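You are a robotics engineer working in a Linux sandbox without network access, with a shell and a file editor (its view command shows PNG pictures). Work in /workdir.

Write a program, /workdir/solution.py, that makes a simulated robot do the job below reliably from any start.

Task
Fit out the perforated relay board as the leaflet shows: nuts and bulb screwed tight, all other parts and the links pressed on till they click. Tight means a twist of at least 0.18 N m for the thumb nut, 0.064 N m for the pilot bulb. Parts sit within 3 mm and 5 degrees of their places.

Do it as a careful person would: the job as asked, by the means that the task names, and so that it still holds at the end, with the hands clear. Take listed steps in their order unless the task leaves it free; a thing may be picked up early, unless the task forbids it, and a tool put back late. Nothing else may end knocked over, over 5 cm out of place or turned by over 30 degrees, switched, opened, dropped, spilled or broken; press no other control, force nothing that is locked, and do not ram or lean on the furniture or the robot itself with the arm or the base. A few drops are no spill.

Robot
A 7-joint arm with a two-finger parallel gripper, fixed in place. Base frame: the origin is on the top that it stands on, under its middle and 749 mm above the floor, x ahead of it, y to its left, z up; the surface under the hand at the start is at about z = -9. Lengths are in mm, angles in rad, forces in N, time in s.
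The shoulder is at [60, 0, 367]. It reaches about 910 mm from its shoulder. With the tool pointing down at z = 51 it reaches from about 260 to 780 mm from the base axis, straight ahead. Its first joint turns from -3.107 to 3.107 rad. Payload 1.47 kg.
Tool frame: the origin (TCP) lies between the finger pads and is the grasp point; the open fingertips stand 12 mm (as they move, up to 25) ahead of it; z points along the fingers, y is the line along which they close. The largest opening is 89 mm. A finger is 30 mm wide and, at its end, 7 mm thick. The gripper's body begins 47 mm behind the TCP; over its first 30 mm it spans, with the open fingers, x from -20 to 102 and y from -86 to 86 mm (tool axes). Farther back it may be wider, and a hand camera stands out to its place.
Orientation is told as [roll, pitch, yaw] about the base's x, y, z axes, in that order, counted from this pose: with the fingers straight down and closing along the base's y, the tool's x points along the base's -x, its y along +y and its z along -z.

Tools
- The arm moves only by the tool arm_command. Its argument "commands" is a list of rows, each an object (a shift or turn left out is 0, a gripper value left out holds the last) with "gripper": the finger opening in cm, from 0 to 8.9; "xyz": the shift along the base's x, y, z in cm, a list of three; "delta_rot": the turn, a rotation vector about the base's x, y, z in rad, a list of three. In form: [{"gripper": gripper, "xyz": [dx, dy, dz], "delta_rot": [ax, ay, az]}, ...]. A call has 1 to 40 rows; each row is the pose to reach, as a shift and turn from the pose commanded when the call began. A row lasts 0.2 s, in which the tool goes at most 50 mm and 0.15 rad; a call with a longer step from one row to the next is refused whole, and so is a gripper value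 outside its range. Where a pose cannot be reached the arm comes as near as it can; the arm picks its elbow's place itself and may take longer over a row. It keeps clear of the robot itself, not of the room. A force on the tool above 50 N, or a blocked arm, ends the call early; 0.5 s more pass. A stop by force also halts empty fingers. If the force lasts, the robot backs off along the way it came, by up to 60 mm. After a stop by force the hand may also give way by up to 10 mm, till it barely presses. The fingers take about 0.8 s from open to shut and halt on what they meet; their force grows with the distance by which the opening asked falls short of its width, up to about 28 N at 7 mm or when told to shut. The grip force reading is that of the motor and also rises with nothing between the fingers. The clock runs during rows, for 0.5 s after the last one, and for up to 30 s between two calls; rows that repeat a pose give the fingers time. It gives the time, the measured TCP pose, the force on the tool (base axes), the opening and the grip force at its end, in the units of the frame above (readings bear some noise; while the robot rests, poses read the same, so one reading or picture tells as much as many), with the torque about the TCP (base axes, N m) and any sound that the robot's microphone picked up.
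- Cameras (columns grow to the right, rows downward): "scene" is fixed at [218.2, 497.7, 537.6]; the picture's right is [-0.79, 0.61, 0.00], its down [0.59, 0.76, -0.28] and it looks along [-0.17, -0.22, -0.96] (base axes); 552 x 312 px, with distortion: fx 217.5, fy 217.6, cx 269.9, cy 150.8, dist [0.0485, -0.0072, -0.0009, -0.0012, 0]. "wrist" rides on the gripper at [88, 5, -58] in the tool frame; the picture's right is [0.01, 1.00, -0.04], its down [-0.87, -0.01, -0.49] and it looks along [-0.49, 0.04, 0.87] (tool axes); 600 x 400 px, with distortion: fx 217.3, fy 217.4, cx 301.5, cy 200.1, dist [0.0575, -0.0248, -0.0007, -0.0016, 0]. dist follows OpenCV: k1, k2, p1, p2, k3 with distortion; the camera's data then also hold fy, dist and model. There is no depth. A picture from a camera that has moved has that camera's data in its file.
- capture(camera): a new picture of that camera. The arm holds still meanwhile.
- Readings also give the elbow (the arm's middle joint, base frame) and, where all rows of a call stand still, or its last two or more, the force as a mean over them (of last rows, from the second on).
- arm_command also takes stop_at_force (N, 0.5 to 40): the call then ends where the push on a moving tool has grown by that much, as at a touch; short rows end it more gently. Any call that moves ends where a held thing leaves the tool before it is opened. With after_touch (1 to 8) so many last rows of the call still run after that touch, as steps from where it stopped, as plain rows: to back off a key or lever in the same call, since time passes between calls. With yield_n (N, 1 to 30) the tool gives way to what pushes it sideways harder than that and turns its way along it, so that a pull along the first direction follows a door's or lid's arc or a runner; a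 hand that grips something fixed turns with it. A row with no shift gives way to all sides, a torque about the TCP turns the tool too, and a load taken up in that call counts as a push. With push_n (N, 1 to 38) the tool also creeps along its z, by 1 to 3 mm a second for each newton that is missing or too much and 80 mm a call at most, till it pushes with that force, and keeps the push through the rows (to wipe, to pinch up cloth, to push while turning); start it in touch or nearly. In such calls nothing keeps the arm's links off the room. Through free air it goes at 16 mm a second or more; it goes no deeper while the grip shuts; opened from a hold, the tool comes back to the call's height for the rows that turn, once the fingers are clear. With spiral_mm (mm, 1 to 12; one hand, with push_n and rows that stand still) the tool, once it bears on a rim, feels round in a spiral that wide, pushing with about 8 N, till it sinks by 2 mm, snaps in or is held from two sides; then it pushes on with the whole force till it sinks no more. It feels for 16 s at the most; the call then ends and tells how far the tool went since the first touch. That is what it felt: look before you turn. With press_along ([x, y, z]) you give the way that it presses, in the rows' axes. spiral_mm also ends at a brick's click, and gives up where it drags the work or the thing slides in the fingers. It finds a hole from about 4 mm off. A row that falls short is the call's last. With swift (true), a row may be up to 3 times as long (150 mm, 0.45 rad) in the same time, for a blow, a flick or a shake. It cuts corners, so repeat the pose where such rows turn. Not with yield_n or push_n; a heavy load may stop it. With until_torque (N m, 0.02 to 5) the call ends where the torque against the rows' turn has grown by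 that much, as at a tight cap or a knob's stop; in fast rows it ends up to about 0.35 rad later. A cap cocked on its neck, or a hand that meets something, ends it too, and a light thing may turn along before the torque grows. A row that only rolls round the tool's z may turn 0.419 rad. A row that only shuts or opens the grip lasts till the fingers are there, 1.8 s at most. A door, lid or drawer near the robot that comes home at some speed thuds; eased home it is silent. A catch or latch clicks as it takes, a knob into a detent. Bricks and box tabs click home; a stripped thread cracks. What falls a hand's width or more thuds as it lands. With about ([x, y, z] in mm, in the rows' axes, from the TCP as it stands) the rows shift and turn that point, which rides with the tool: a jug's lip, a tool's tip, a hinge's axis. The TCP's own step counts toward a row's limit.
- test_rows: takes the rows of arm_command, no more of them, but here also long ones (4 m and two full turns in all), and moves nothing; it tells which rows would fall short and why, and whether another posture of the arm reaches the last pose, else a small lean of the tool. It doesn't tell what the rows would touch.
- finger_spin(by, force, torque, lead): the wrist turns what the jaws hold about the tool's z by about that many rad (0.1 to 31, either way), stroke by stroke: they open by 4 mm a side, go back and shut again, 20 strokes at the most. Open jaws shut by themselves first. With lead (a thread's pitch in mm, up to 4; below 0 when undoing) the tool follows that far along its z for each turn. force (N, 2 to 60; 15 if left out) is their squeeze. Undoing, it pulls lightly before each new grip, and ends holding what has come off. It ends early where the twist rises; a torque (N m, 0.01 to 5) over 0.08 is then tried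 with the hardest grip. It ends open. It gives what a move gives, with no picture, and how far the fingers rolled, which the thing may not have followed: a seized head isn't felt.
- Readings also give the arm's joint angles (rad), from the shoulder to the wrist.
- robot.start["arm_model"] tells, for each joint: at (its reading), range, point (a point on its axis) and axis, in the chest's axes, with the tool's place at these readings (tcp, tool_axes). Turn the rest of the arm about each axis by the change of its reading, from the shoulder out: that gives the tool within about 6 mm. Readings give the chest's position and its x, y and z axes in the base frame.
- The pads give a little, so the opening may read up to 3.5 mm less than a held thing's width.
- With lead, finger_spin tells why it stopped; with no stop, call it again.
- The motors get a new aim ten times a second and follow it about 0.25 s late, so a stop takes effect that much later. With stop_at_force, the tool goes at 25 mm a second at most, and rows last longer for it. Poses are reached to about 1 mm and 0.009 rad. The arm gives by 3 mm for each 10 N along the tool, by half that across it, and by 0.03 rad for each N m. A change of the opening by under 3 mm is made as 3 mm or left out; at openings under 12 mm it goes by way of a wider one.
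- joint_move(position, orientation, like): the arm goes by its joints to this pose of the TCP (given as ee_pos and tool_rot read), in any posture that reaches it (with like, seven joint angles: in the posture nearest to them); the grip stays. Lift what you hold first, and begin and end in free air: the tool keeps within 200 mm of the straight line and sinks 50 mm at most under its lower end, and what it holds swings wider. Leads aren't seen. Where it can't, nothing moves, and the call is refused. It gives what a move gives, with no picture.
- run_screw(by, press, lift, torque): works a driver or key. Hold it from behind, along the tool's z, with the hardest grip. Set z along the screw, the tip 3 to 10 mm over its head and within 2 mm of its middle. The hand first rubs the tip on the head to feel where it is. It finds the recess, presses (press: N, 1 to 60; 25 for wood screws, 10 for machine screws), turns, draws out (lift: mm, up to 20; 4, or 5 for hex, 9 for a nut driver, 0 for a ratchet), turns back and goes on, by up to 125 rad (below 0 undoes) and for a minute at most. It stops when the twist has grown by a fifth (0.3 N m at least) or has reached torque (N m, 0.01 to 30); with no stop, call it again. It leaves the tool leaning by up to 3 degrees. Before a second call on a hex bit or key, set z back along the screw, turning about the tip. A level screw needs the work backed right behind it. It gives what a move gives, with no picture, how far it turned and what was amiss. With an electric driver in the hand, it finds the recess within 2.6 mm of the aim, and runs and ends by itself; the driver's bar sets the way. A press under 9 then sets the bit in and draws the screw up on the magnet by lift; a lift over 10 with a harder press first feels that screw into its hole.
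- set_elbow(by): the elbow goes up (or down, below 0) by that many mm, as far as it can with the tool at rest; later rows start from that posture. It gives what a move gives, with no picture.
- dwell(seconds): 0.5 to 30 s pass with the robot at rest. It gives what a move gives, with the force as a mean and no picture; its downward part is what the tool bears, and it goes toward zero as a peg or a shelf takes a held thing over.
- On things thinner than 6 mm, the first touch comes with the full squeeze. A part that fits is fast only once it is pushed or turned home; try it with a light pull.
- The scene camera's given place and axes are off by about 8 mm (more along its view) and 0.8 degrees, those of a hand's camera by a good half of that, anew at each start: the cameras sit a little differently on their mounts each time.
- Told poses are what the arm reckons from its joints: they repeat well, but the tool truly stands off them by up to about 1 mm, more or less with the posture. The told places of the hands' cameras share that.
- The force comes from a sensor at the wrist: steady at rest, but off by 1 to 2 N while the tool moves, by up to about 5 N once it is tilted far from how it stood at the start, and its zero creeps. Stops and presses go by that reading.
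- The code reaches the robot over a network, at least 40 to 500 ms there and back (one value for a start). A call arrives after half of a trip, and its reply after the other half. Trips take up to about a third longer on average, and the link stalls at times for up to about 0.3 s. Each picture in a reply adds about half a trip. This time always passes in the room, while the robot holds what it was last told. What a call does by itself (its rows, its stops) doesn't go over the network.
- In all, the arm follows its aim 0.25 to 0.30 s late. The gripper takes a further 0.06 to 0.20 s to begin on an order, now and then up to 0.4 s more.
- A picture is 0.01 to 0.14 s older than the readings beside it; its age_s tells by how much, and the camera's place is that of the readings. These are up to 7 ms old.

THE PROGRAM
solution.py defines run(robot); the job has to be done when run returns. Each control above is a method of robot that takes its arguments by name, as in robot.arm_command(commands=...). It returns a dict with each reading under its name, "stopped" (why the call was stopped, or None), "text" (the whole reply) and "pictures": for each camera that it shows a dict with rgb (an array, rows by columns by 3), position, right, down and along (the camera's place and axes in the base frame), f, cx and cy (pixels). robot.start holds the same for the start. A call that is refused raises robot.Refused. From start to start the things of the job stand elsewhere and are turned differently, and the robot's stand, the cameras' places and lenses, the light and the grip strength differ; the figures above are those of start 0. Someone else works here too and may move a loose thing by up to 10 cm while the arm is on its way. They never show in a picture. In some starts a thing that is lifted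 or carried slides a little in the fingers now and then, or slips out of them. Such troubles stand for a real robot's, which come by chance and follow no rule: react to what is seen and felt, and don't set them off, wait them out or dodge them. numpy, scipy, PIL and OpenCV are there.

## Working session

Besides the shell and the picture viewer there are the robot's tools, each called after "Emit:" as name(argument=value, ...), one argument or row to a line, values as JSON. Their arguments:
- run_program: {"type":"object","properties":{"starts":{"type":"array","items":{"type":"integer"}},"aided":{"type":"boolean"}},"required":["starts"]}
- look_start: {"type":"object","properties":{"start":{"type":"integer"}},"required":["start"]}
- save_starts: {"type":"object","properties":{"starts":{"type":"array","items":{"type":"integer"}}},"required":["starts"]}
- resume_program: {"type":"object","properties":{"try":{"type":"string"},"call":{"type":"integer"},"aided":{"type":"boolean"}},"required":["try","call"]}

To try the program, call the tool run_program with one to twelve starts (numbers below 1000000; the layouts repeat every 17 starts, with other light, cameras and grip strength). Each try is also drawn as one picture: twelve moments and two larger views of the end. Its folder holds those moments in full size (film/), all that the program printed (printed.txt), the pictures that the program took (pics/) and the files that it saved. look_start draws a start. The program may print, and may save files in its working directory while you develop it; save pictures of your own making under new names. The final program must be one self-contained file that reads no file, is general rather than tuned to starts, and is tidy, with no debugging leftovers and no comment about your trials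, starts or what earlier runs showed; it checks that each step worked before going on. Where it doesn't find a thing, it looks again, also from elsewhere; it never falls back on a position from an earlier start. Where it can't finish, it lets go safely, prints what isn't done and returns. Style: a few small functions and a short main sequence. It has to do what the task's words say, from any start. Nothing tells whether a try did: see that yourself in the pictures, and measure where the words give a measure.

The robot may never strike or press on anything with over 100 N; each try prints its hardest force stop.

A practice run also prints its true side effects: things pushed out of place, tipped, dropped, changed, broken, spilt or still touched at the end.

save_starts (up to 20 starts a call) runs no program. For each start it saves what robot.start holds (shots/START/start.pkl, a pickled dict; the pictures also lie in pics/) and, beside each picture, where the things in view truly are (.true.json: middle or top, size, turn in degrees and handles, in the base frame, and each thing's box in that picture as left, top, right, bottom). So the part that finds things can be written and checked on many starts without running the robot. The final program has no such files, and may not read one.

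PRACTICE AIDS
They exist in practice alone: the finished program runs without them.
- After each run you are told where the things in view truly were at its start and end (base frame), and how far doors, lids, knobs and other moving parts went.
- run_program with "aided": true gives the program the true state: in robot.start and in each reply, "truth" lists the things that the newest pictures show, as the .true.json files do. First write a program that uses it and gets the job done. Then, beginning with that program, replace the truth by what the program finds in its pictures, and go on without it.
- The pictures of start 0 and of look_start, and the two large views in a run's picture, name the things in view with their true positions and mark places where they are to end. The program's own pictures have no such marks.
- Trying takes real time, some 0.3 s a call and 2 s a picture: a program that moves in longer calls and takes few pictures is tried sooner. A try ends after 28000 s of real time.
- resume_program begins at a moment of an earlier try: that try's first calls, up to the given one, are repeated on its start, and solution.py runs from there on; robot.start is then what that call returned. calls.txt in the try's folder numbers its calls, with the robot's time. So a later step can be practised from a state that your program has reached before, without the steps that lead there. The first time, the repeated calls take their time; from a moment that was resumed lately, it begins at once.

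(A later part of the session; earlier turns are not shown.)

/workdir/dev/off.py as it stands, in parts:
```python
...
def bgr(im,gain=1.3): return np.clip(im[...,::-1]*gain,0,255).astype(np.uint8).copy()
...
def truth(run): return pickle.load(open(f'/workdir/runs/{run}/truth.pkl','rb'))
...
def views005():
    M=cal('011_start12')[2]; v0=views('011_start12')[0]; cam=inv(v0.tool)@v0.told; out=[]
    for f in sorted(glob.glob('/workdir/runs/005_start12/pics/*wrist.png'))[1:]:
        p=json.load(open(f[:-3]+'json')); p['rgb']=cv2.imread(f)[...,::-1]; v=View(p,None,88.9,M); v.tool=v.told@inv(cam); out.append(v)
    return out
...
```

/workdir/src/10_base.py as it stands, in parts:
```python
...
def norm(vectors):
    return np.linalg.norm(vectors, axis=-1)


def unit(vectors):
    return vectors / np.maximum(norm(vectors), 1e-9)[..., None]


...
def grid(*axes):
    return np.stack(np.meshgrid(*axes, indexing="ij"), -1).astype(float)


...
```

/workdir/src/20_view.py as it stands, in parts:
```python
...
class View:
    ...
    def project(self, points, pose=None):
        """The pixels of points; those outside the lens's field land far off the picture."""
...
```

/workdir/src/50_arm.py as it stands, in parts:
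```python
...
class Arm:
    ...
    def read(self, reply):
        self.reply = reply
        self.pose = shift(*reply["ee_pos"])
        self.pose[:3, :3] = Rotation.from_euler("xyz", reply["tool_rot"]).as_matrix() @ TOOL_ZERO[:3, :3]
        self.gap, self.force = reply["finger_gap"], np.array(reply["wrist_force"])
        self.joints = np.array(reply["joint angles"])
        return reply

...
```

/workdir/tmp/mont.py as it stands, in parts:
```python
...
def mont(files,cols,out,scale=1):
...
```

```bash
cd /workdir && ls && wc -l src/* dev/* && nproc && free -g
```

```text
dev
pics
runs
shots
solution.py
src
start0
tmp
   76 src/10_base.py
   31 src/20_view.py
   91 src/40_board.py
  120 src/50_arm.py
   28 dev/cam.py
   37 dev/hook.py
   22 dev/mock.py
   35 dev/off.py
   18 dev/x_survey.py
   48 dev/xlib.py
  506 total
2
               total        used        free      shared  buff/cache   available
Mem:               3           0           3           0           0           3
Swap:              0           0           0
```

```bash
cd /workdir && cat src/*.py
```

```text
"""Fits out the relay practice board as its leaflet shows, using the hand camera, touch and sound.

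Lengths are in mm, angles in rad, forces in N; poses are 4x4 matrices in the robot's base frame.
"""
from dataclasses import dataclass, field
from itertools import product

import cv2
import numpy as np
from scipy import ndimage
from scipy.optimize import least_squares
from scipy.spatial import ConvexHull
from scipy.spatial.transform import Rotation

PI = np.pi


class Trouble(Exception):
    """A step did not work."""


# ---------------------------------------------------------------- geometry

def shift(x=0.0, y=0.0, z=0.0):
    pose = np.eye(4)
    pose[:3, 3] = x, y, z
    return pose


def turn(x=0.0, y=0.0, z=0.0):
    pose = np.eye(4)
    pose[:3, :3] = cv2.Rodrigues(np.array([x, y, z], float))[0]
    return pose


def nudge(step):
    """The pose made of a shift and a rotation vector."""
    return shift(*step[:3]) @ turn(*step[3:6])


def inv(pose):
    return np.linalg.inv(pose)


def apply(pose, points):
    return np.asarray(points, float) @ pose[:3, :3].T + pose[:3, 3]


def rotvec(pose):
    return Rotation.from_matrix(pose[:3, :3]).as_rotvec()


def norm(vectors):
    return np.linalg.norm(vectors, axis=-1)


def unit(vectors):
    return vectors / np.maximum(norm(vectors), 1e-9)[..., None]


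def wrap(angle):
    return (angle + PI) % (2 * PI) - PI


def heading(pose):
    """The direction of a pose's x axis, seen from above."""
    return np.arctan2(pose[1, 0], pose[0, 0])


def grid(*axes):
    return np.stack(np.meshgrid(*axes, indexing="ij"), -1).astype(float)


DOWN = turn(x=PI)
TOOL_ZERO = turn(y=PI)


# ---------------------------------------------------------------- pictures

class View:
    """A picture of the hand camera with its lens and pose."""

    def __init__(self, picture, tool, gap, mount):
        self.told = shift(*picture["position"])
        axes = np.array([picture["right"], picture["down"], picture["along"]]).T
        self.told[:3, :3] = Rotation.from_matrix(axes).as_matrix()
        self.pose = self.told @ mount
        self.tool, self.gap = tool, gap
        self.focal = np.array([picture["f"], picture.get("fy", picture["f"])])
        self.centre = np.array([picture["cx"], picture["cy"]])
        self.dist = np.array(picture.get("dist", np.zeros(5)), float)
        self.rgb = np.asarray(picture["rgb"], np.float32)

    def project(self, points, pose=None):
        """The pixels of points; those outside the lens's field land far off the picture."""
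        local = apply(inv(self.pose if pose is None else pose), points)
        x, y = np.moveaxis(local[..., :2] / np.maximum(local[..., 2:], 1.0), -1, 0)
        k1, k2, p1, p2, k3 = self.dist
        r = np.minimum(x * x + y * y, 1.1 * np.sum((self.centre / self.focal) ** 2))
        gain = 1 + r * (k1 + r * (k2 + r * k3)) + np.clip(2 * (p1 * y + p2 * x), -0.1, 0.1)
        return np.stack([x * gain + p2 * r, y * gain + p1 * r], -1) * self.focal + self.centre

    def sample(self, image, points):
        """What an image of this view holds at a 2-D array of points; nan off the picture."""
        pixels = np.clip(self.project(points), -9, 9999).astype(np.float32)
        return cv2.remap(image, pixels[..., 0], pixels[..., 1], cv2.INTER_LINEAR, borderValue=(np.nan,) * 4)


# ---------------------------------------------------------------- finding the board

PITCH, HOLES = 6.4, np.array([47, 33])


def spot_board(views):
    """The rough pose of the board's top: the grey rectangle with table all round it."""
    points = grid(np.arange(-100, 800, 4), np.arange(-700, 700, 4), [5])[:, :, 0]
    near = abs(norm(points[..., :2]) - 370) < 170
    maps = []
    for view in views:
        logs = np.log(view.sample(cv2.GaussianBlur(view.rgb, (0, 0), 1.5), points) + 5)
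        logs -= np.nanmedian(logs[near], 0)
        grey = np.clip((logs[..., 2] - logs[..., 0]) / 0.1 - 1, -1, 1)
        maps.append(np.where(logs.mean(2) > -0.6, grey, 0))
    greyness, best = sum(maps).astype(np.float32), (-np.inf,)
    for yaw in np.arange(-PI, 0, 0.03):
        x, y = abs(grid(*[np.arange(-248, 249, 4)] * 2) @ turn(z=yaw)[:2, :2]).transpose(2, 0, 1)
        edge = np.maximum(x - 172, y - 124)
        score = cv2.filter2D(greyness, -1, (edge < -6) - 2.0 * (abs(edge - 20) < 14), borderType=cv2.BORDER_CONSTANT)
        best = max(best, (score.max(), yaw, score.argmax()))
    pose = shift(*points.reshape(-1, 3)[best[2]]) @ turn(z=best[1])
    return pose if inv(pose)[1, 3] < 0 else pose @ turn(z=PI)


def dark_spots(view, plane):
    """The small dark spots that the view shows on a plane, in the plane's x and y."""
    points = grid(np.arange(-200, 200, .8), np.arange(-160, 160, .8), [0])[:, :, 0]
    grey = np.log(view.sample(view.rgb.mean(2), apply(plane, points)) + 10)
    depth = np.nan_to_num(cv2.GaussianBlur(grey, (0, 0), 3.0) - cv2.GaussianBlur(grey, (0, 0), 1.5))
    i, j = np.nonzero(((depth == ndimage.maximum_filter(depth, 7)) & (depth > 0.015))[1:-1, 1:-1])
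    middle = depth[i + 1, j + 1]
    offsets = [(a - b) / (2 * (a + b - 2 * middle) - 1e-9)
               for a, b in ((depth[i, j + 1], depth[i + 2, j + 1]), (depth[i + 1, j], depth[i + 1, j + 2]))]
    return points[i + 1, j + 1, :2] + 0.8 * np.transpose(offsets)


def find_holes(view, plane):
    """The pixels of the board's holes and their places on the board."""
    def pixels(spots):
        return view.project(apply(plane, np.insert(spots, 2, 0, -1)))

    spots = dark_spots(view, plane)
    z = spots @ [1, 1j]
    waves = np.outer(2 * PI / PITCH / np.arange(.8, 1.25, .005), np.exp(1j * np.arange(-.15, .15, .005))).ravel()
    phases = np.outer(waves, z[::4])
    wave = waves[np.argmax(abs(np.exp(1j * phases.real).sum(1)) + abs(np.exp(1j * phases.imag).sum(1)))]
    index = np.c_[(wave * z).real, (wave * z).imag]
    index = (index - np.angle(np.exp(1j * index).sum(0))) / (2 * PI) + 40
    for limit in (0.3, 0.2, 0.15, 0.12):
        good = (norm(index - index.round()) < limit) & (abs(index - 40).max(1) < 39)
        if good.sum() < 400:
            raise Trouble("the board's holes are not in view")
        warp = cv2.findHomography(spots[good], index[good].round())[0]
        index = cv2.perspectiveTransform(spots[None], warp)[0]
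    spots, index = spots[good], index[good].round().astype(int)
    nodes = pixels(cv2.perspectiveTransform(grid(range(81), range(81)), inv(warp)))
    votes = np.float32(-0.3) * (abs(nodes - view.centre) < view.centre - 12).all(2)
    votes[tuple(index.T)] = 1
    counts = cv2.matchTemplate(votes, np.ones(HOLES, np.float32), cv2.TM_CCORR)
    index = index - np.unravel_index(counts.argmax(), counts.shape) - (HOLES - 1) / 2
    inside = (abs(index) < HOLES / 2).all(1)
    return pixels(spots[inside]), np.insert(index[inside] * PITCH, 2, 0, 1)


def board_in_camera(view, plane):
    """The pose of a board of nominal size in the camera's frame."""
    pixels, places = find_holes(view, plane)
    fit = least_squares(lambda step: (view.project(apply(plane @ nudge(step), places)) - pixels).ravel(),
                        np.zeros(6), loss="soft_l1", f_scale=0.2)
    board_in_camera.res = fit.fun
    return inv(view.pose) @ plane @ nudge(fit.x)


def calibrate(views, plane):
    """The pose of the board's top, the size of all things and the error of the camera's mount."""
    seen = [board_in_camera(view, plane) for view in views]

    def misfit(x):
        errors = [x[:6] / [5, 5, 5, .01, .01, .01], x[9:11] / 0.002]
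        for view, board in zip(views, seen):
            sized = shift(*board[:3, 3] * x[12]) @ board
            error = inv(plane @ nudge(x[6:12])) @ view.told @ nudge(x) @ sized
            errors += [error[:3, 3] / 0.3, rotvec(error) / 0.0015]
        return np.concatenate(errors)

    fit = least_squares(misfit, np.zeros(13), loss="soft_l1", f_scale=3, x_scale="jac")
    calibrate.fit = fit
    return plane @ nudge(fit.x[6:12]), 1 + fit.x[12], nudge(fit.x)


# ---------------------------------------------------------------- the arm

SHOULDER = np.array([60.0, 0.0])
OPEN = 88.0


def azimuth(point):
    return np.arctan2(*(point[:2] - SHOULDER)[::-1])


def outside(point, least, most=np.inf):
    """The point, moved into that range of distances from the arm's column."""
    offset = point[:2] - SHOULDER
    return np.r_[SHOULDER + unit(offset) * np.clip(norm(offset), least, most), point[2]]


def between(start, end, step=45.0, swing=0.14):
    """Poses along the straight way from start to end, one for each row."""
    way, spin = end[:3, 3] - start[:3, 3], rotvec(inv(start) @ end)
    count = int(np.ceil(max(norm(way) / step, norm(spin) / swing, 1e-6)))
    return [shift(*way * k / count) @ start @ turn(*spin * k / count) for k in range(1, count + 1)]


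class Arm:
    """Moves the tool to absolute poses and keeps the latest readings."""

    def __init__(self, robot):
        self.robot, self.model = robot, robot.start["arm_model"]
        self.chest = shift(*robot.start["chest position"])
        self.mount = np.eye(4)
        self.read(robot.start)

    def read(self, reply):
        self.reply = reply
        self.pose = shift(*reply["ee_pos"])
        self.pose[:3, :3] = Rotation.from_euler("xyz", reply["tool_rot"]).as_matrix() @ TOOL_ZERO[:3, :3]
        self.gap, self.force = reply["finger_gap"], np.array(reply["wrist_force"])
        self.joints = np.array(reply["joint angles"])
        return reply

    def call(self, control, **arguments):
        reply = getattr(self.robot, control)(**arguments)
        return self.read(reply) if "ee_pos" in reply else reply

    def rows(self, poses, gap=None, **options):
        """Runs through the poses; returns the last reply."""
        for first in range(0, len(poses), 40):
            commands = [{"xyz": ((pose[:3, 3] - self.pose[:3, 3]) / 10).tolist(),
                         "delta_rot": rotvec(pose @ inv(self.pose)).tolist(),
                         **({} if gap is None else {"gripper": float(np.clip(gap, 0, OPEN)) / 10})}
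                        for pose in poses[first:first + 40]]
            if self.call("arm_command", commands=commands, **options)["stopped"]:
                break
        return self.reply

    def move(self, pose, gap=None, step=45.0, rest=1, **options):
        return self.rows(between(self.pose, pose, step) + [pose] * rest, gap, **options)

    def forward(self, joints):
        """The tool's pose at these joint angles, and each joint's axis and a point on it."""
        pose, axes, points = self.chest, [], []
        for angle, axis, point in zip(joints - self.model["at"], np.array(self.model["axis"]), np.array(self.model["point"])):
            axes.append(pose[:3, :3] @ axis)
            points.append(apply(pose, point))
            pose = pose @ shift(*point) @ turn(*axis * angle) @ shift(*-point)
        tool = shift(*self.model["tcp"])
        tool[:3, :3] = np.array(self.model["tool_axes"]).T
        return pose @ tool, np.array(axes), np.array(points)

    def posture(self, pose):
        """Joint angles that reach the pose with the elbow high and off the joints' ends, or None."""
        low, high = (np.array(self.model["range"]) + np.outer([.1, .1, .1, .03, .1, .1, .2], [1, -1])).T
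        side = azimuth(apply(pose, [0, 0, -247]))
        joints = np.array([side, 0.3, 0, 2.2, 0, 0.6, wrap(side - heading(pose))])
        for _ in range(40):
            joints = np.clip(joints, low, high)
            tool, axes, points = self.forward(joints)
            error = np.r_[(pose - tool)[:3, 3] / 300, rotvec(pose @ inv(tool))]
            if norm(error) < 1e-3:
                return joints
            slopes = np.c_[np.cross(axes, tool[:3, 3] - points) / 300, axes].T
            step = np.linalg.pinv(slopes) @ error
            slopes[:, (joints <= low) & (step < 0) | (joints >= high) & (step > 0)] = 0
            step = slopes.T @ np.linalg.solve(slopes @ slopes.T + 1e-4 * np.eye(6), error)
            joints = joints + step * min(1, 0.4 / norm(step))
        return None

    def straighten(self):
        """Brings the elbow back up, with the tool in place, if it has wandered to the side."""
        wanted = self.posture(self.pose)
        if wanted is not None and abs(wanted - self.joints)[:3].max() > 0.6:
            angles = Rotation.from_matrix((self.pose @ inv(TOOL_ZERO))[:3, :3]).as_euler("xyz")
            try:
                self.call("joint_move", position=self.pose[:3, 3].tolist(), orientation=angles.tolist(), like=wanted.tolist())
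            except self.robot.Refused:
                self.call("set_elbow", by=150)

    def travel(self, pose, height, gap=None):
        """Goes up to the height, across without winding the wrist past its end, and down to the pose."""
        ends = [shift(z=max(height - end[2, 3], 0)) @ end for end in (self.pose, pose)]
        places = [outside(end[:3, 3], 240) for end in ends]
        spins = [wrap(heading(end) - azimuth(place)) for end, place in zip(ends, places)]
        wanted = self.posture(pose)
        if wanted is None:
            raise Trouble("out of reach")
        spins = [-joints[6] + wrap(spin + joints[6]) for spin, joints in zip(spins, (self.joints, wanted))]
        leans = [rotvec(inv(turn(z=heading(end)) @ DOWN) @ end) for end in ends]
        stops = [self.pose, ends[0]]
        for t in np.linspace(0, 1, 2 + int(norm(places[1] - places[0]) / 130 + abs(spins[1] - spins[0]) / 0.8)):
            place, spin, lean = ((1 - t) * first + t * last for first, last in (places, spins, leans))
            stops.append(shift(*outside(place, 240)) @ turn(z=azimuth(place) + spin) @ DOWN @ turn(*lean))
        stops += [ends[1], pose]
        path = [row for a, b in zip(stops, stops[1:]) if not np.allclose(a, b, atol=1e-3) for row in between(a, b)]
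        return self.rows(path + [pose] * 2, gap)

    def look(self):
        picture = self.call("capture", camera="wrist")["pictures"]["wrist"]
        return View(picture, self.pose, self.gap, self.mount)
```

```bash
cd /workdir && cat dev/hook.py dev/x_survey.py dev/off.py dev/mock.py
```

```text
# ---- dev hooks
import pickle as _pk, time as _tm, os as _os
np.set_printoptions(precision=2, suppress=True, linewidth=220)
_T0 = _tm.time(); TRUTH = {}; _N = [0]
_call = Arm.call
def _note(r):
    for t in r.get("truth") or []:
        n = t["name"]
        if n == "thumb nut":
            old = [k for k in TRUTH if k.startswith(n)]
            near = [k for k in old if norm(np.subtract(TRUTH[k]["centre"], t["centre"])) < 15]
            n = near[0] if near else n + " %d" % len(old)
        TRUTH[n] = t
_SKIP = ("time_s", "ee_pos", "tool_rot", "wrist_force", "ft_torque", "finger_gap", "finger_force", "joint angles", "elbow", "chest position", "chest axes", "joints allow a turn about the tool's z of")
def _logged(self, control, **a):
    try:
        r = _call(self, control, **a)
    except Exception as e:
        dbg("REFUSED", control, e); raise
    _N[0] += 1
    extra = [l for l in r["text"].split("\n") if l.split(":")[0] not in _SKIP]
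    b = " ".join("%s=%s" % (k, v if isinstance(v, (str, bool)) else np.round(v, 2)) if k != "commands" else "n%d %s %s g%s" % (len(v), np.round(np.array(v[-1].get("xyz", 0)) * 10, 1), np.round(v[-1].get("delta_rot", 0), 2), np.round(v[-1].get("gripper", -1), 2)) for k, v in a.items())
    with open("log.txt", "a") as f:
        if "ee_pos" in r:
            print(_N[0], "%.0f" % (_tm.time() - _T0), r["time_s"], control[:7], " ".join(b.split()), "->", *(str(x).replace(",", "") for x in (r["ee_pos"], r["tool_rot"], "F", r["wrist_force"], r["ft_torque"], "g", r["finger_gap"], r["finger_force"], "J", np.round(r["joint angles"], 1).tolist())), "|", r["stopped"] or "", "|", " ; ".join(extra), file=f)
        else:
            print(_N[0], control, " ; ".join(extra)[:300] if control != "capture" else "", file=f)
    if control == "capture" and a["camera"] == "wrist":
        p = dict(r["pictures"]["wrist"]); p["rgb"] = cv2.imencode(".png", p["rgb"])[1]
        _pk.dump(dict(picture=p, tool=self.pose, gap=self.gap, mount=self.mount, truth=r.get("truth")), open("v%04d.pkl" % _N[0], "wb"))
        _note(r)
    return r
Arm.call = _logged
def dbg(*a):
    with open("log.txt", "a") as f:
        print("   #", *a, file=f)
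def run(robot):
    arm = Arm(robot); _note(robot.start)
    arm.move(shift(z=max(0, 350 - arm.pose[2, 3])) @ arm.pose)
    azs = (-.8, 0, .8); V = []
    for az in (azs if azimuth(arm.pose[:3, 3]) < 0 else azs[::-1]):
        arm.travel(shift(*SHOULDER, 350) @ turn(z=az) @ shift(390) @ DOWN, 340)
        arm.straighten()
        V.append(arm.look())
    B = spot_board(V); V = []
    for x, spin, lean, d in ((0, -2.1, .45, 170), (-70, -1.1, 0, 80), (0, 0, -.25, 120), (0, 1.1, .45, 170), (70, 2.1, 0, 80)):
        c = outside(apply(B, (x, 0, 0)), 250)
        P = shift(*c) @ turn(z=azimuth(c) + spin) @ DOWN @ turn(y=lean) @ shift(0, 0, -d)
        arm.travel(P, 100); arm.straighten(); V.append(arm.look())
    B, s, arm.mount = calibrate(V, B)
    for x, y in [(-300, -80), (-430, 110), (-250, 140), (0, 60), (250, 140), (430, 110), (300, -80)]:
        p = outside(apply(B, (x, y, 220)), 290, 660)
        arm.travel(shift(*p) @ turn(z=azimuth(p)) @ DOWN, 190); arm.look()
    _pk.dump(TRUTH, open("truth.pkl", "wb")); _pk.dump((B, s, arm.mount), open("cal.pkl", "wb"))
import glob,pickle,os,sys,json,time
sys.path.insert(0,'/workdir')
from tmp.mont import mont
for _f in sorted(glob.glob('/workdir/src/*.py')):
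    exec(compile(open(_f).read(),_f,'exec'),globals())
np.set_printoptions(precision=2,suppress=True,linewidth=200)
def loadv(f,mount=None):
    d=pickle.load(open(f,'rb')); p=dict(d['picture']); p['rgb']=cv2.imdecode(p['rgb'],1)
    v=View(p,d['tool'],d['gap'],d['mount'] if mount is None else mount); v.truth=d['truth']; v.file=f; return v
def views(run,mount=None): return [loadv(f,mount) for f in sorted(glob.glob(f'/workdir/runs/{run}/v*.pkl'))]
def bgr(im,gain=1.3): return np.clip(im[...,::-1]*gain,0,255).astype(np.uint8).copy()
def ortho(v,pose,xs,ys,z=0,img=None):
    "picture with X to the right and Y up"
    P=grid(xs,ys[::-1],[z])[:,:,0].transpose(1,0,2)
    uv=v.project(apply(pose,P)).astype(np.float32)
    return cv2.remap(v.rgb if img is None else img,uv[...,0],uv[...,1],cv2.INTER_CUBIC)
def cal(run):
    B,s,M=pickle.load(open(f'/workdir/runs/{run}/cal.pkl','rb'))
    return B,(s*6.8/6.4 if run[:3]=='011' else s),M
def truth(run): return pickle.load(open(f'/workdir/runs/{run}/truth.pkl','rb'))
def tpose(t): return shift(*t['centre'][:2],t['foot_top_z'][0])@turn(z=np.radians(t['yaw']))
def views005():
    M=cal('011_start12')[2]; v0=views('011_start12')[0]; cam=inv(v0.tool)@v0.told; out=[]
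    for f in sorted(glob.glob('/workdir/runs/005_start12/pics/*wrist.png'))[1:]:
        p=json.load(open(f[:-3]+'json')); p['rgb']=cv2.imread(f)[...,::-1]; v=View(p,None,88.9,M); v.tool=v.told@inv(cam); out.append(v)
    return out
def ray(v,uv):
    K=np.array([[v.focal[0],0,v.centre[0]],[0,v.focal[1],v.centre[1]],[0,0,1]])
    n=cv2.undistortPoints(np.array(uv,float).reshape(1,1,2),K,v.dist).ravel()
    return unit(v.pose[:3,:3]@[*n,1])
def tri(vs,uvs):
    A=np.zeros((3,3));b=np.zeros(3)
    for c,u in zip(vs,uvs):
        d=ray(c,u);M=np.eye(3)-np.outer(d,d);A+=M;b+=M@c.pose[:3,3]
    return np.linalg.solve(A,b)
import pickle,sys,os,runpy,json,numpy as np
from scipy.spatial.transform import Rotation as Rot
class Robot:
    class Refused(Exception): pass
    def __init__(s,n):
        s.start=pickle.load(open(f'/workdir/shots/{n}/start.pkl','rb'))
        s.start['truth']=json.load(open(f'/workdir/shots/{n}/pics/000_scene.true.json'))['things']; s.r=dict(s.start)
    def arm_command(s,commands,**k):
        assert 1<=len(commands)<=40
        p=np.zeros(3);w=Rot.identity()
        for c in commands:
            q=np.array(c.get('xyz',[0,0,0]))*10;v=Rot.from_rotvec(c.get('delta_rot',[0,0,0]))
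            assert np.linalg.norm(q-p)<=50 and (v*w.inv()).magnitude()<=.42,(q,p); p,w=q,v
            if 'gripper' in c: s.r['finger_gap']=c['gripper']*10
        json.dumps([commands,k])
        s.r['ee_pos']=np.round(s.r['ee_pos']+p,1).tolist(); s.r['tool_rot']=np.round((w*Rot.from_euler('xyz',s.r['tool_rot'])).as_euler('xyz'),3).tolist()
        return dict(s.r)
    def capture(s,camera): return dict(text='',stopped=None,pictures=s.start['pictures'],truth=s.start['truth'])
    def test_rows(s,**k): return dict(text='every row is in reach',stopped=None)
    def __getattr__(s,n): return lambda **k: (json.dumps(k),dict(s.r))[1]
os.makedirs('/tmp/mock',exist_ok=True); os.chdir('/tmp/mock'); open('log.txt','w')
runpy.run_path('/workdir/solution.py')['run'](Robot(sys.argv[1] if len(sys.argv)>1 else 12)); print('mock ok')
```

```bash
cd /workdir && ls runs/005_start12/pics | head -60; ls runs/011_start12; cat runs/011_start12/printed.txt | head -50; python3 -c "
exec(open('dev/off.py').read())
T=truth('011_start12')
for k,t in T.items(): print(k,t)
"; cat tmp/mont.py
```

```text
000_scene.json
000_scene.png
000_wrist.json
000_wrist.png
003_wrist.json
003_wrist.png
006_wrist.json
006_wrist.png
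008_wrist.json
008_wrist.png
010_wrist.json
010_wrist.png
013_wrist.json
013_wrist.png
015_wrist.json
015_wrist.png
017_wrist.json
017_wrist.png
020_wrist.json
020_wrist.png
022_wrist.json
022_wrist.png
024_wrist.json
024_wrist.png
027_wrist.json
027_wrist.png
029_wrist.json
029_wrist.png
033_wrist.json
033_wrist.png
037_wrist.json
037_wrist.png
040_wrist.json
040_wrist.png
045_wrist.json
045_wrist.png
047_wrist.json
047_wrist.png
052_wrist.json
052_wrist.png
054_wrist.json
054_wrist.png
059_wrist.json
059_wrist.png
061_wrist.json
061_wrist.png
066_wrist.json
066_wrist.png
068_wrist.json
068_wrist.png
073_wrist.json
073_wrist.png
075_wrist.json
075_wrist.png
080_wrist.json
080_wrist.png
082_wrist.json
082_wrist.png
087_wrist.json
087_wrist.png
cal.pkl
calls.txt
film
film.png
log.txt
pics
printed.txt
solution.py
truth.pkl
v0003.pkl
v0006.pkl
v0008.pkl
v0011.pkl
v0013.pkl
v0015.pkl
v0018.pkl
v0020.pkl
v0022.pkl
v0024.pkl
v0026.pkl
v0028.pkl
v0030.pkl
v0032.pkl
v0034.pkl
mounting rail {'name': 'mounting rail', 'centre': [227.0, -287.0, 15.0], 'size': [291.0, 34.0, 13.0], 'yaw': -30.0, 'tilt': 0, 'foot_top_z': [9.0, 22.0]}
thumb nut 0 {'name': 'thumb nut', 'centre': [61.0, -267.0, 6.0], 'size': [24.0, 24.0, 17.0], 'yaw': -139.0, 'tilt': 0, 'foot_top_z': [-3.0, 14.0]}
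grey overload relay {'name': 'grey overload relay', 'centre': [490.0, 60.0, 38.0], 'size': [44.0, 74.0, 82.0], 'yaw': -126.0, 'tilt': 0, 'foot_top_z': [-3.0, 79.0]}
red dial cover {'name': 'red dial cover', 'centre': [591.0, 221.0, 2.0], 'size': [16.0, 15.0, 11.0], 'yaw': -147.0, 'tilt': 0, 'foot_top_z': [-3.0, 8.0]}
blue terminal link {'name': 'blue terminal link', 'centre': [423.0, 258.0, 23.0], 'size': [14.0, 4.0, 36.0], 'yaw': -120.0, 'tilt': 0, 'foot_top_z': [6.0, 41.0]}
red terminal link {'name': 'red terminal link', 'centre': [386.0, 194.0, 23.0], 'size': [19.0, 4.0, 35.0], 'yaw': -120.0, 'tilt': 0, 'foot_top_z': [6.0, 41.0]}
blue overload relay {'name': 'blue overload relay', 'centre': [578.0, 144.0, 38.0], 'size': [44.0, 74.0, 82.0], 'yaw': -137.0, 'tilt': 0, 'foot_top_z': [-3.0, 79.0]}
yellow terminal link {'name': 'yellow terminal link', 'centre': [405.0, 226.0, 23.0], 'size': [14.0, 4.0, 36.0], 'yaw': -120.0, 'tilt': 0, 'foot_top_z': [6.0, 41.0]}
green terminal link {'name': 'green terminal link', 'centre': [367.0, 162.0, 23.0], 'size': [19.0, 4.0, 35.0], 'yaw': -120.0, 'tilt': 0, 'foot_top_z': [6.0, 41.0]}
grey terminal block {'name': 'grey terminal block', 'centre': [194.0, -325.0, 19.0], 'size': [15.0, 47.0, 43.0], 'yaw': -146.0, 'tilt': 0, 'foot_top_z': [-3.0, 40.0]}
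blue terminal block {'name': 'blue terminal block', 'centre': [138.0, -357.0, 19.0], 'size': [15.0, 47.0, 43.0], 'yaw': -91.0, 'tilt': 0, 'foot_top_z': [-3.0, 40.0]}
green terminal block {'name': 'green terminal block', 'centre': [55.0, -385.0, 19.0], 'size': [15.0, 47.0, 43.0], 'yaw': -97.0, 'tilt': 0, 'foot_top_z': [-3.0, 40.0]}
safety breaker {'name': 'safety breaker', 'centre': [459.0, 201.0, 14.0], 'size': [32.0, 64.0, 34.0], 'yaw': 142.0, 'tilt': 0, 'foot_top_z': [-3.0, 31.0]}
surface switch {'name': 'surface switch', 'centre': [292.0, -419.0, 8.0], 'size': [34.0, 50.0, 21.0], 'yaw': 147.0, 'tilt': 0, 'foot_top_z': [-3.0, 18.0]}
fuse base {'name': 'fuse base', 'centre': [494.0, 277.0, 7.0], 'size': [25.0, 54.0, 20.0], 'yaw': -132.0, 'tilt': 0, 'foot_top_z': [-3.0, 17.0]}
fuse carrier {'name': 'fuse carrier', 'centre': [188.0, -462.0, 20.0], 'size': [19.0, 35.0, 24.0], 'yaw': -120.0, 'tilt': 0, 'foot_top_z': [8.0, 32.0]}
thumb nut 1 {'name': 'thumb nut', 'centre': [93.0, -331.0, 6.0], 'size': [24.0, 24.0, 17.0], 'yaw': -115.0, 'tilt': 0, 'foot_top_z': [-3.0, 14.0]}
white dial cover {'name': 'white dial cover', 'centre': [663.0, 155.0, 2.0], 'size': [16.0, 15.0, 11.0], 'yaw': -84.0, 'tilt': 0, 'foot_top_z': [-3.0, 8.0]}
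batten lampholder {'name': 'batten lampholder', 'centre': [395.0, 95.0, 12.0], 'size': [45.0, 45.0, 31.0], 'yaw': -125.0, 'tilt': 0, 'foot_top_z': [-3.0, 28.0]}
pilot bulb {'name': 'pilot bulb', 'centre': [233.0, -488.0, 30.0], 'size': [27.0, 27.0, 58.0], 'yaw': -120.0, 'tilt': 0, 'foot_top_z': [1.0, 59.0]}
relay board leaflet {'name': 'relay board leaflet', 'centre': [563.0, -234.0, 140.0], 'size': [452.0, 207.0, 285.0], 'yaw': -120.0, 'tilt': 0, 'foot_top_z': [-3.0, 282.0]}
import cv2,sys,numpy as np
def mont(files,cols,out,scale=1):
    ims=[cv2.imread(f) if isinstance(f,str) else f for f in files]
    if scale!=1: ims=[cv2.resize(i,None,fx=scale,fy=scale,interpolation=cv2.INTER_CUBIC if scale>1 else cv2.INTER_AREA) for i in ims]
    h=max(i.shape[0] for i in ims);w=max(i.shape[1] for i in ims)
    rows=(len(ims)+cols-1)//cols
    M=np.zeros((rows*h,cols*w,3),np.uint8)
    for k,i in enumerate(ims):
        if i.ndim==2: i=np.dstack([i]*3)
        M[k//cols*h:k//cols*h+i.shape[0],k%cols*w:k%cols*w+i.shape[1]]=i
    cv2.imwrite(out,M)
if __name__=='__main__':
    mont(sys.argv[4:],int(sys.argv[2]),sys.argv[1],float(sys.argv[3]))
```

View /workdir/start0/pics/000_wrist.png

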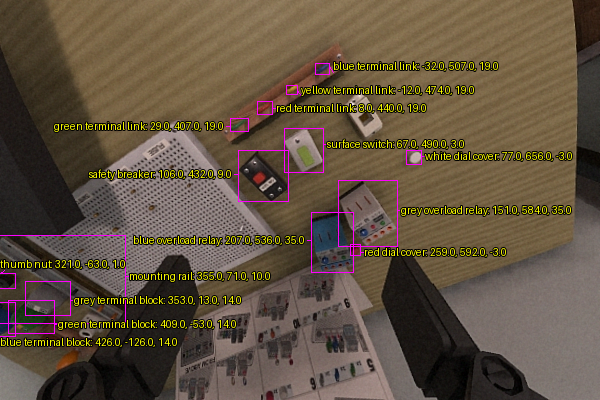

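```bash
cd /workdir && python3 -c "
exec(open('dev/off.py').read())
V=views005()
mont([bgr(v.rgb[20:330,110:500],1.2) for v in V[:12]],4,'tmp/a.png')
mont([bgr(v.rgb,1.3) for v in V[12:18]],3,'tmp/b.png')
print(len(V))
"
```

```text
41
```

View /workdir/tmp/a.png

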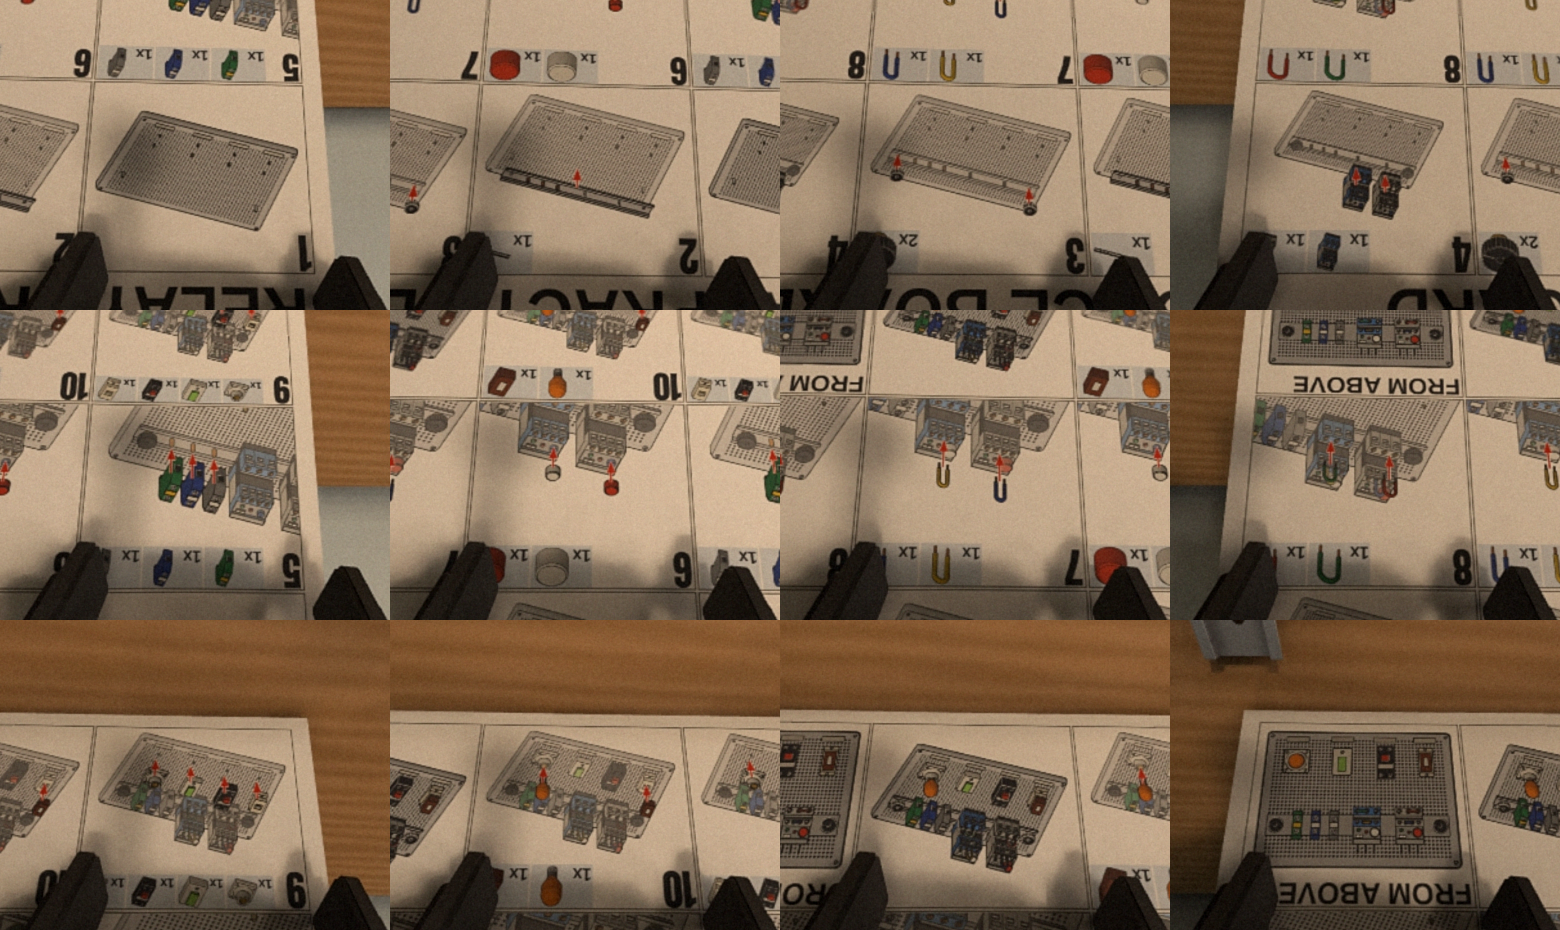

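View /workdir/tmp/b.png

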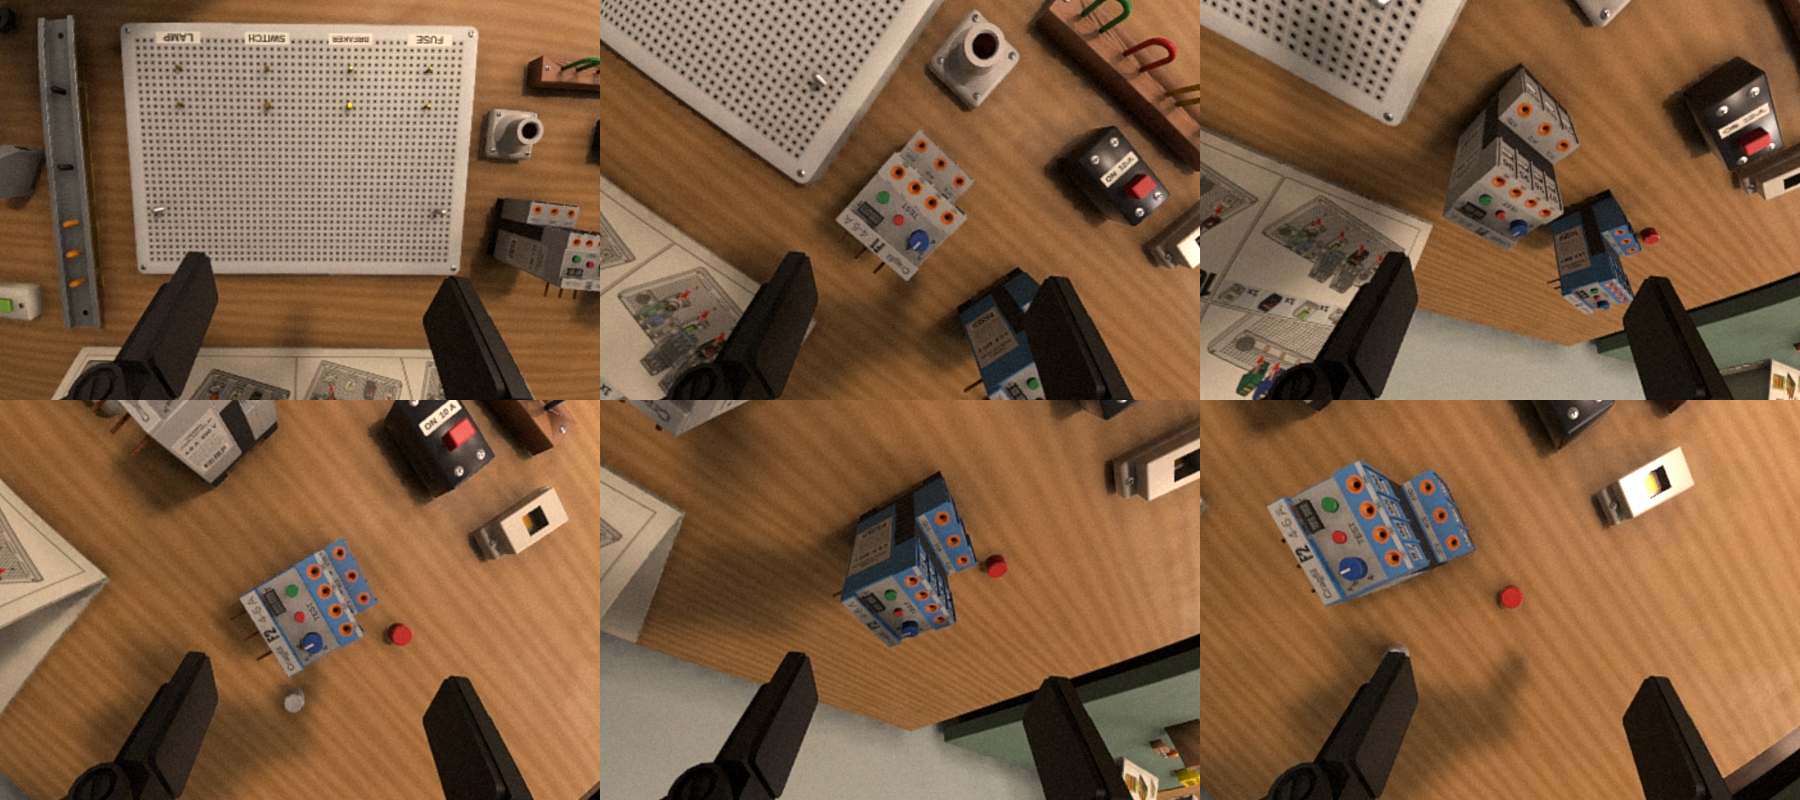

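```bash
cd /workdir && python3 -c "
exec(open('dev/off.py').read())
V=views005(); T=truth('011_start12')
ims=[]
for n in ['fuse base','safety breaker','surface switch','batten lampholder','pilot bulb','fuse carrier','blue terminal block','green terminal block','thumb nut 1','red terminal link','yellow terminal link','red dial cover']:
    c=np.array(T[n]['centre']); cand=[]
    for v in V[12:]:
        uv=v.project(c); d=norm(v.pose[:3,3]-c)
        if 50<uv[0]<550 and 40<uv[1]<260: cand.append((d,(v.pose[2,3]-c[2])/d,v))
    cand.sort(key=lambda x:x[0]); a=cand[0]; b=min(cand[1:5],key=lambda x:x[1]*x[0])
    for d,e,v in (a,b):
        z=unit(c-v.pose[:3,3]); x=unit(np.cross(z,[0,0,1])); y=np.cross(z,x)
        R=max(T[n]['size'])*.7
        g=grid(np.linspace(-R,R,260),np.linspace(-R,R,260))
        P=c+g[...,1:]*x+g[...,:1]*y
        uv=v.project(P).astype(np.float32)
        ims.append(bgr(cv2.remap(v.rgb,uv[...,0],uv[...,1],cv2.INTER_CUBIC),1.5))
mont(ims,6,'tmp/a.png')
"
```

```text
(no output)
```

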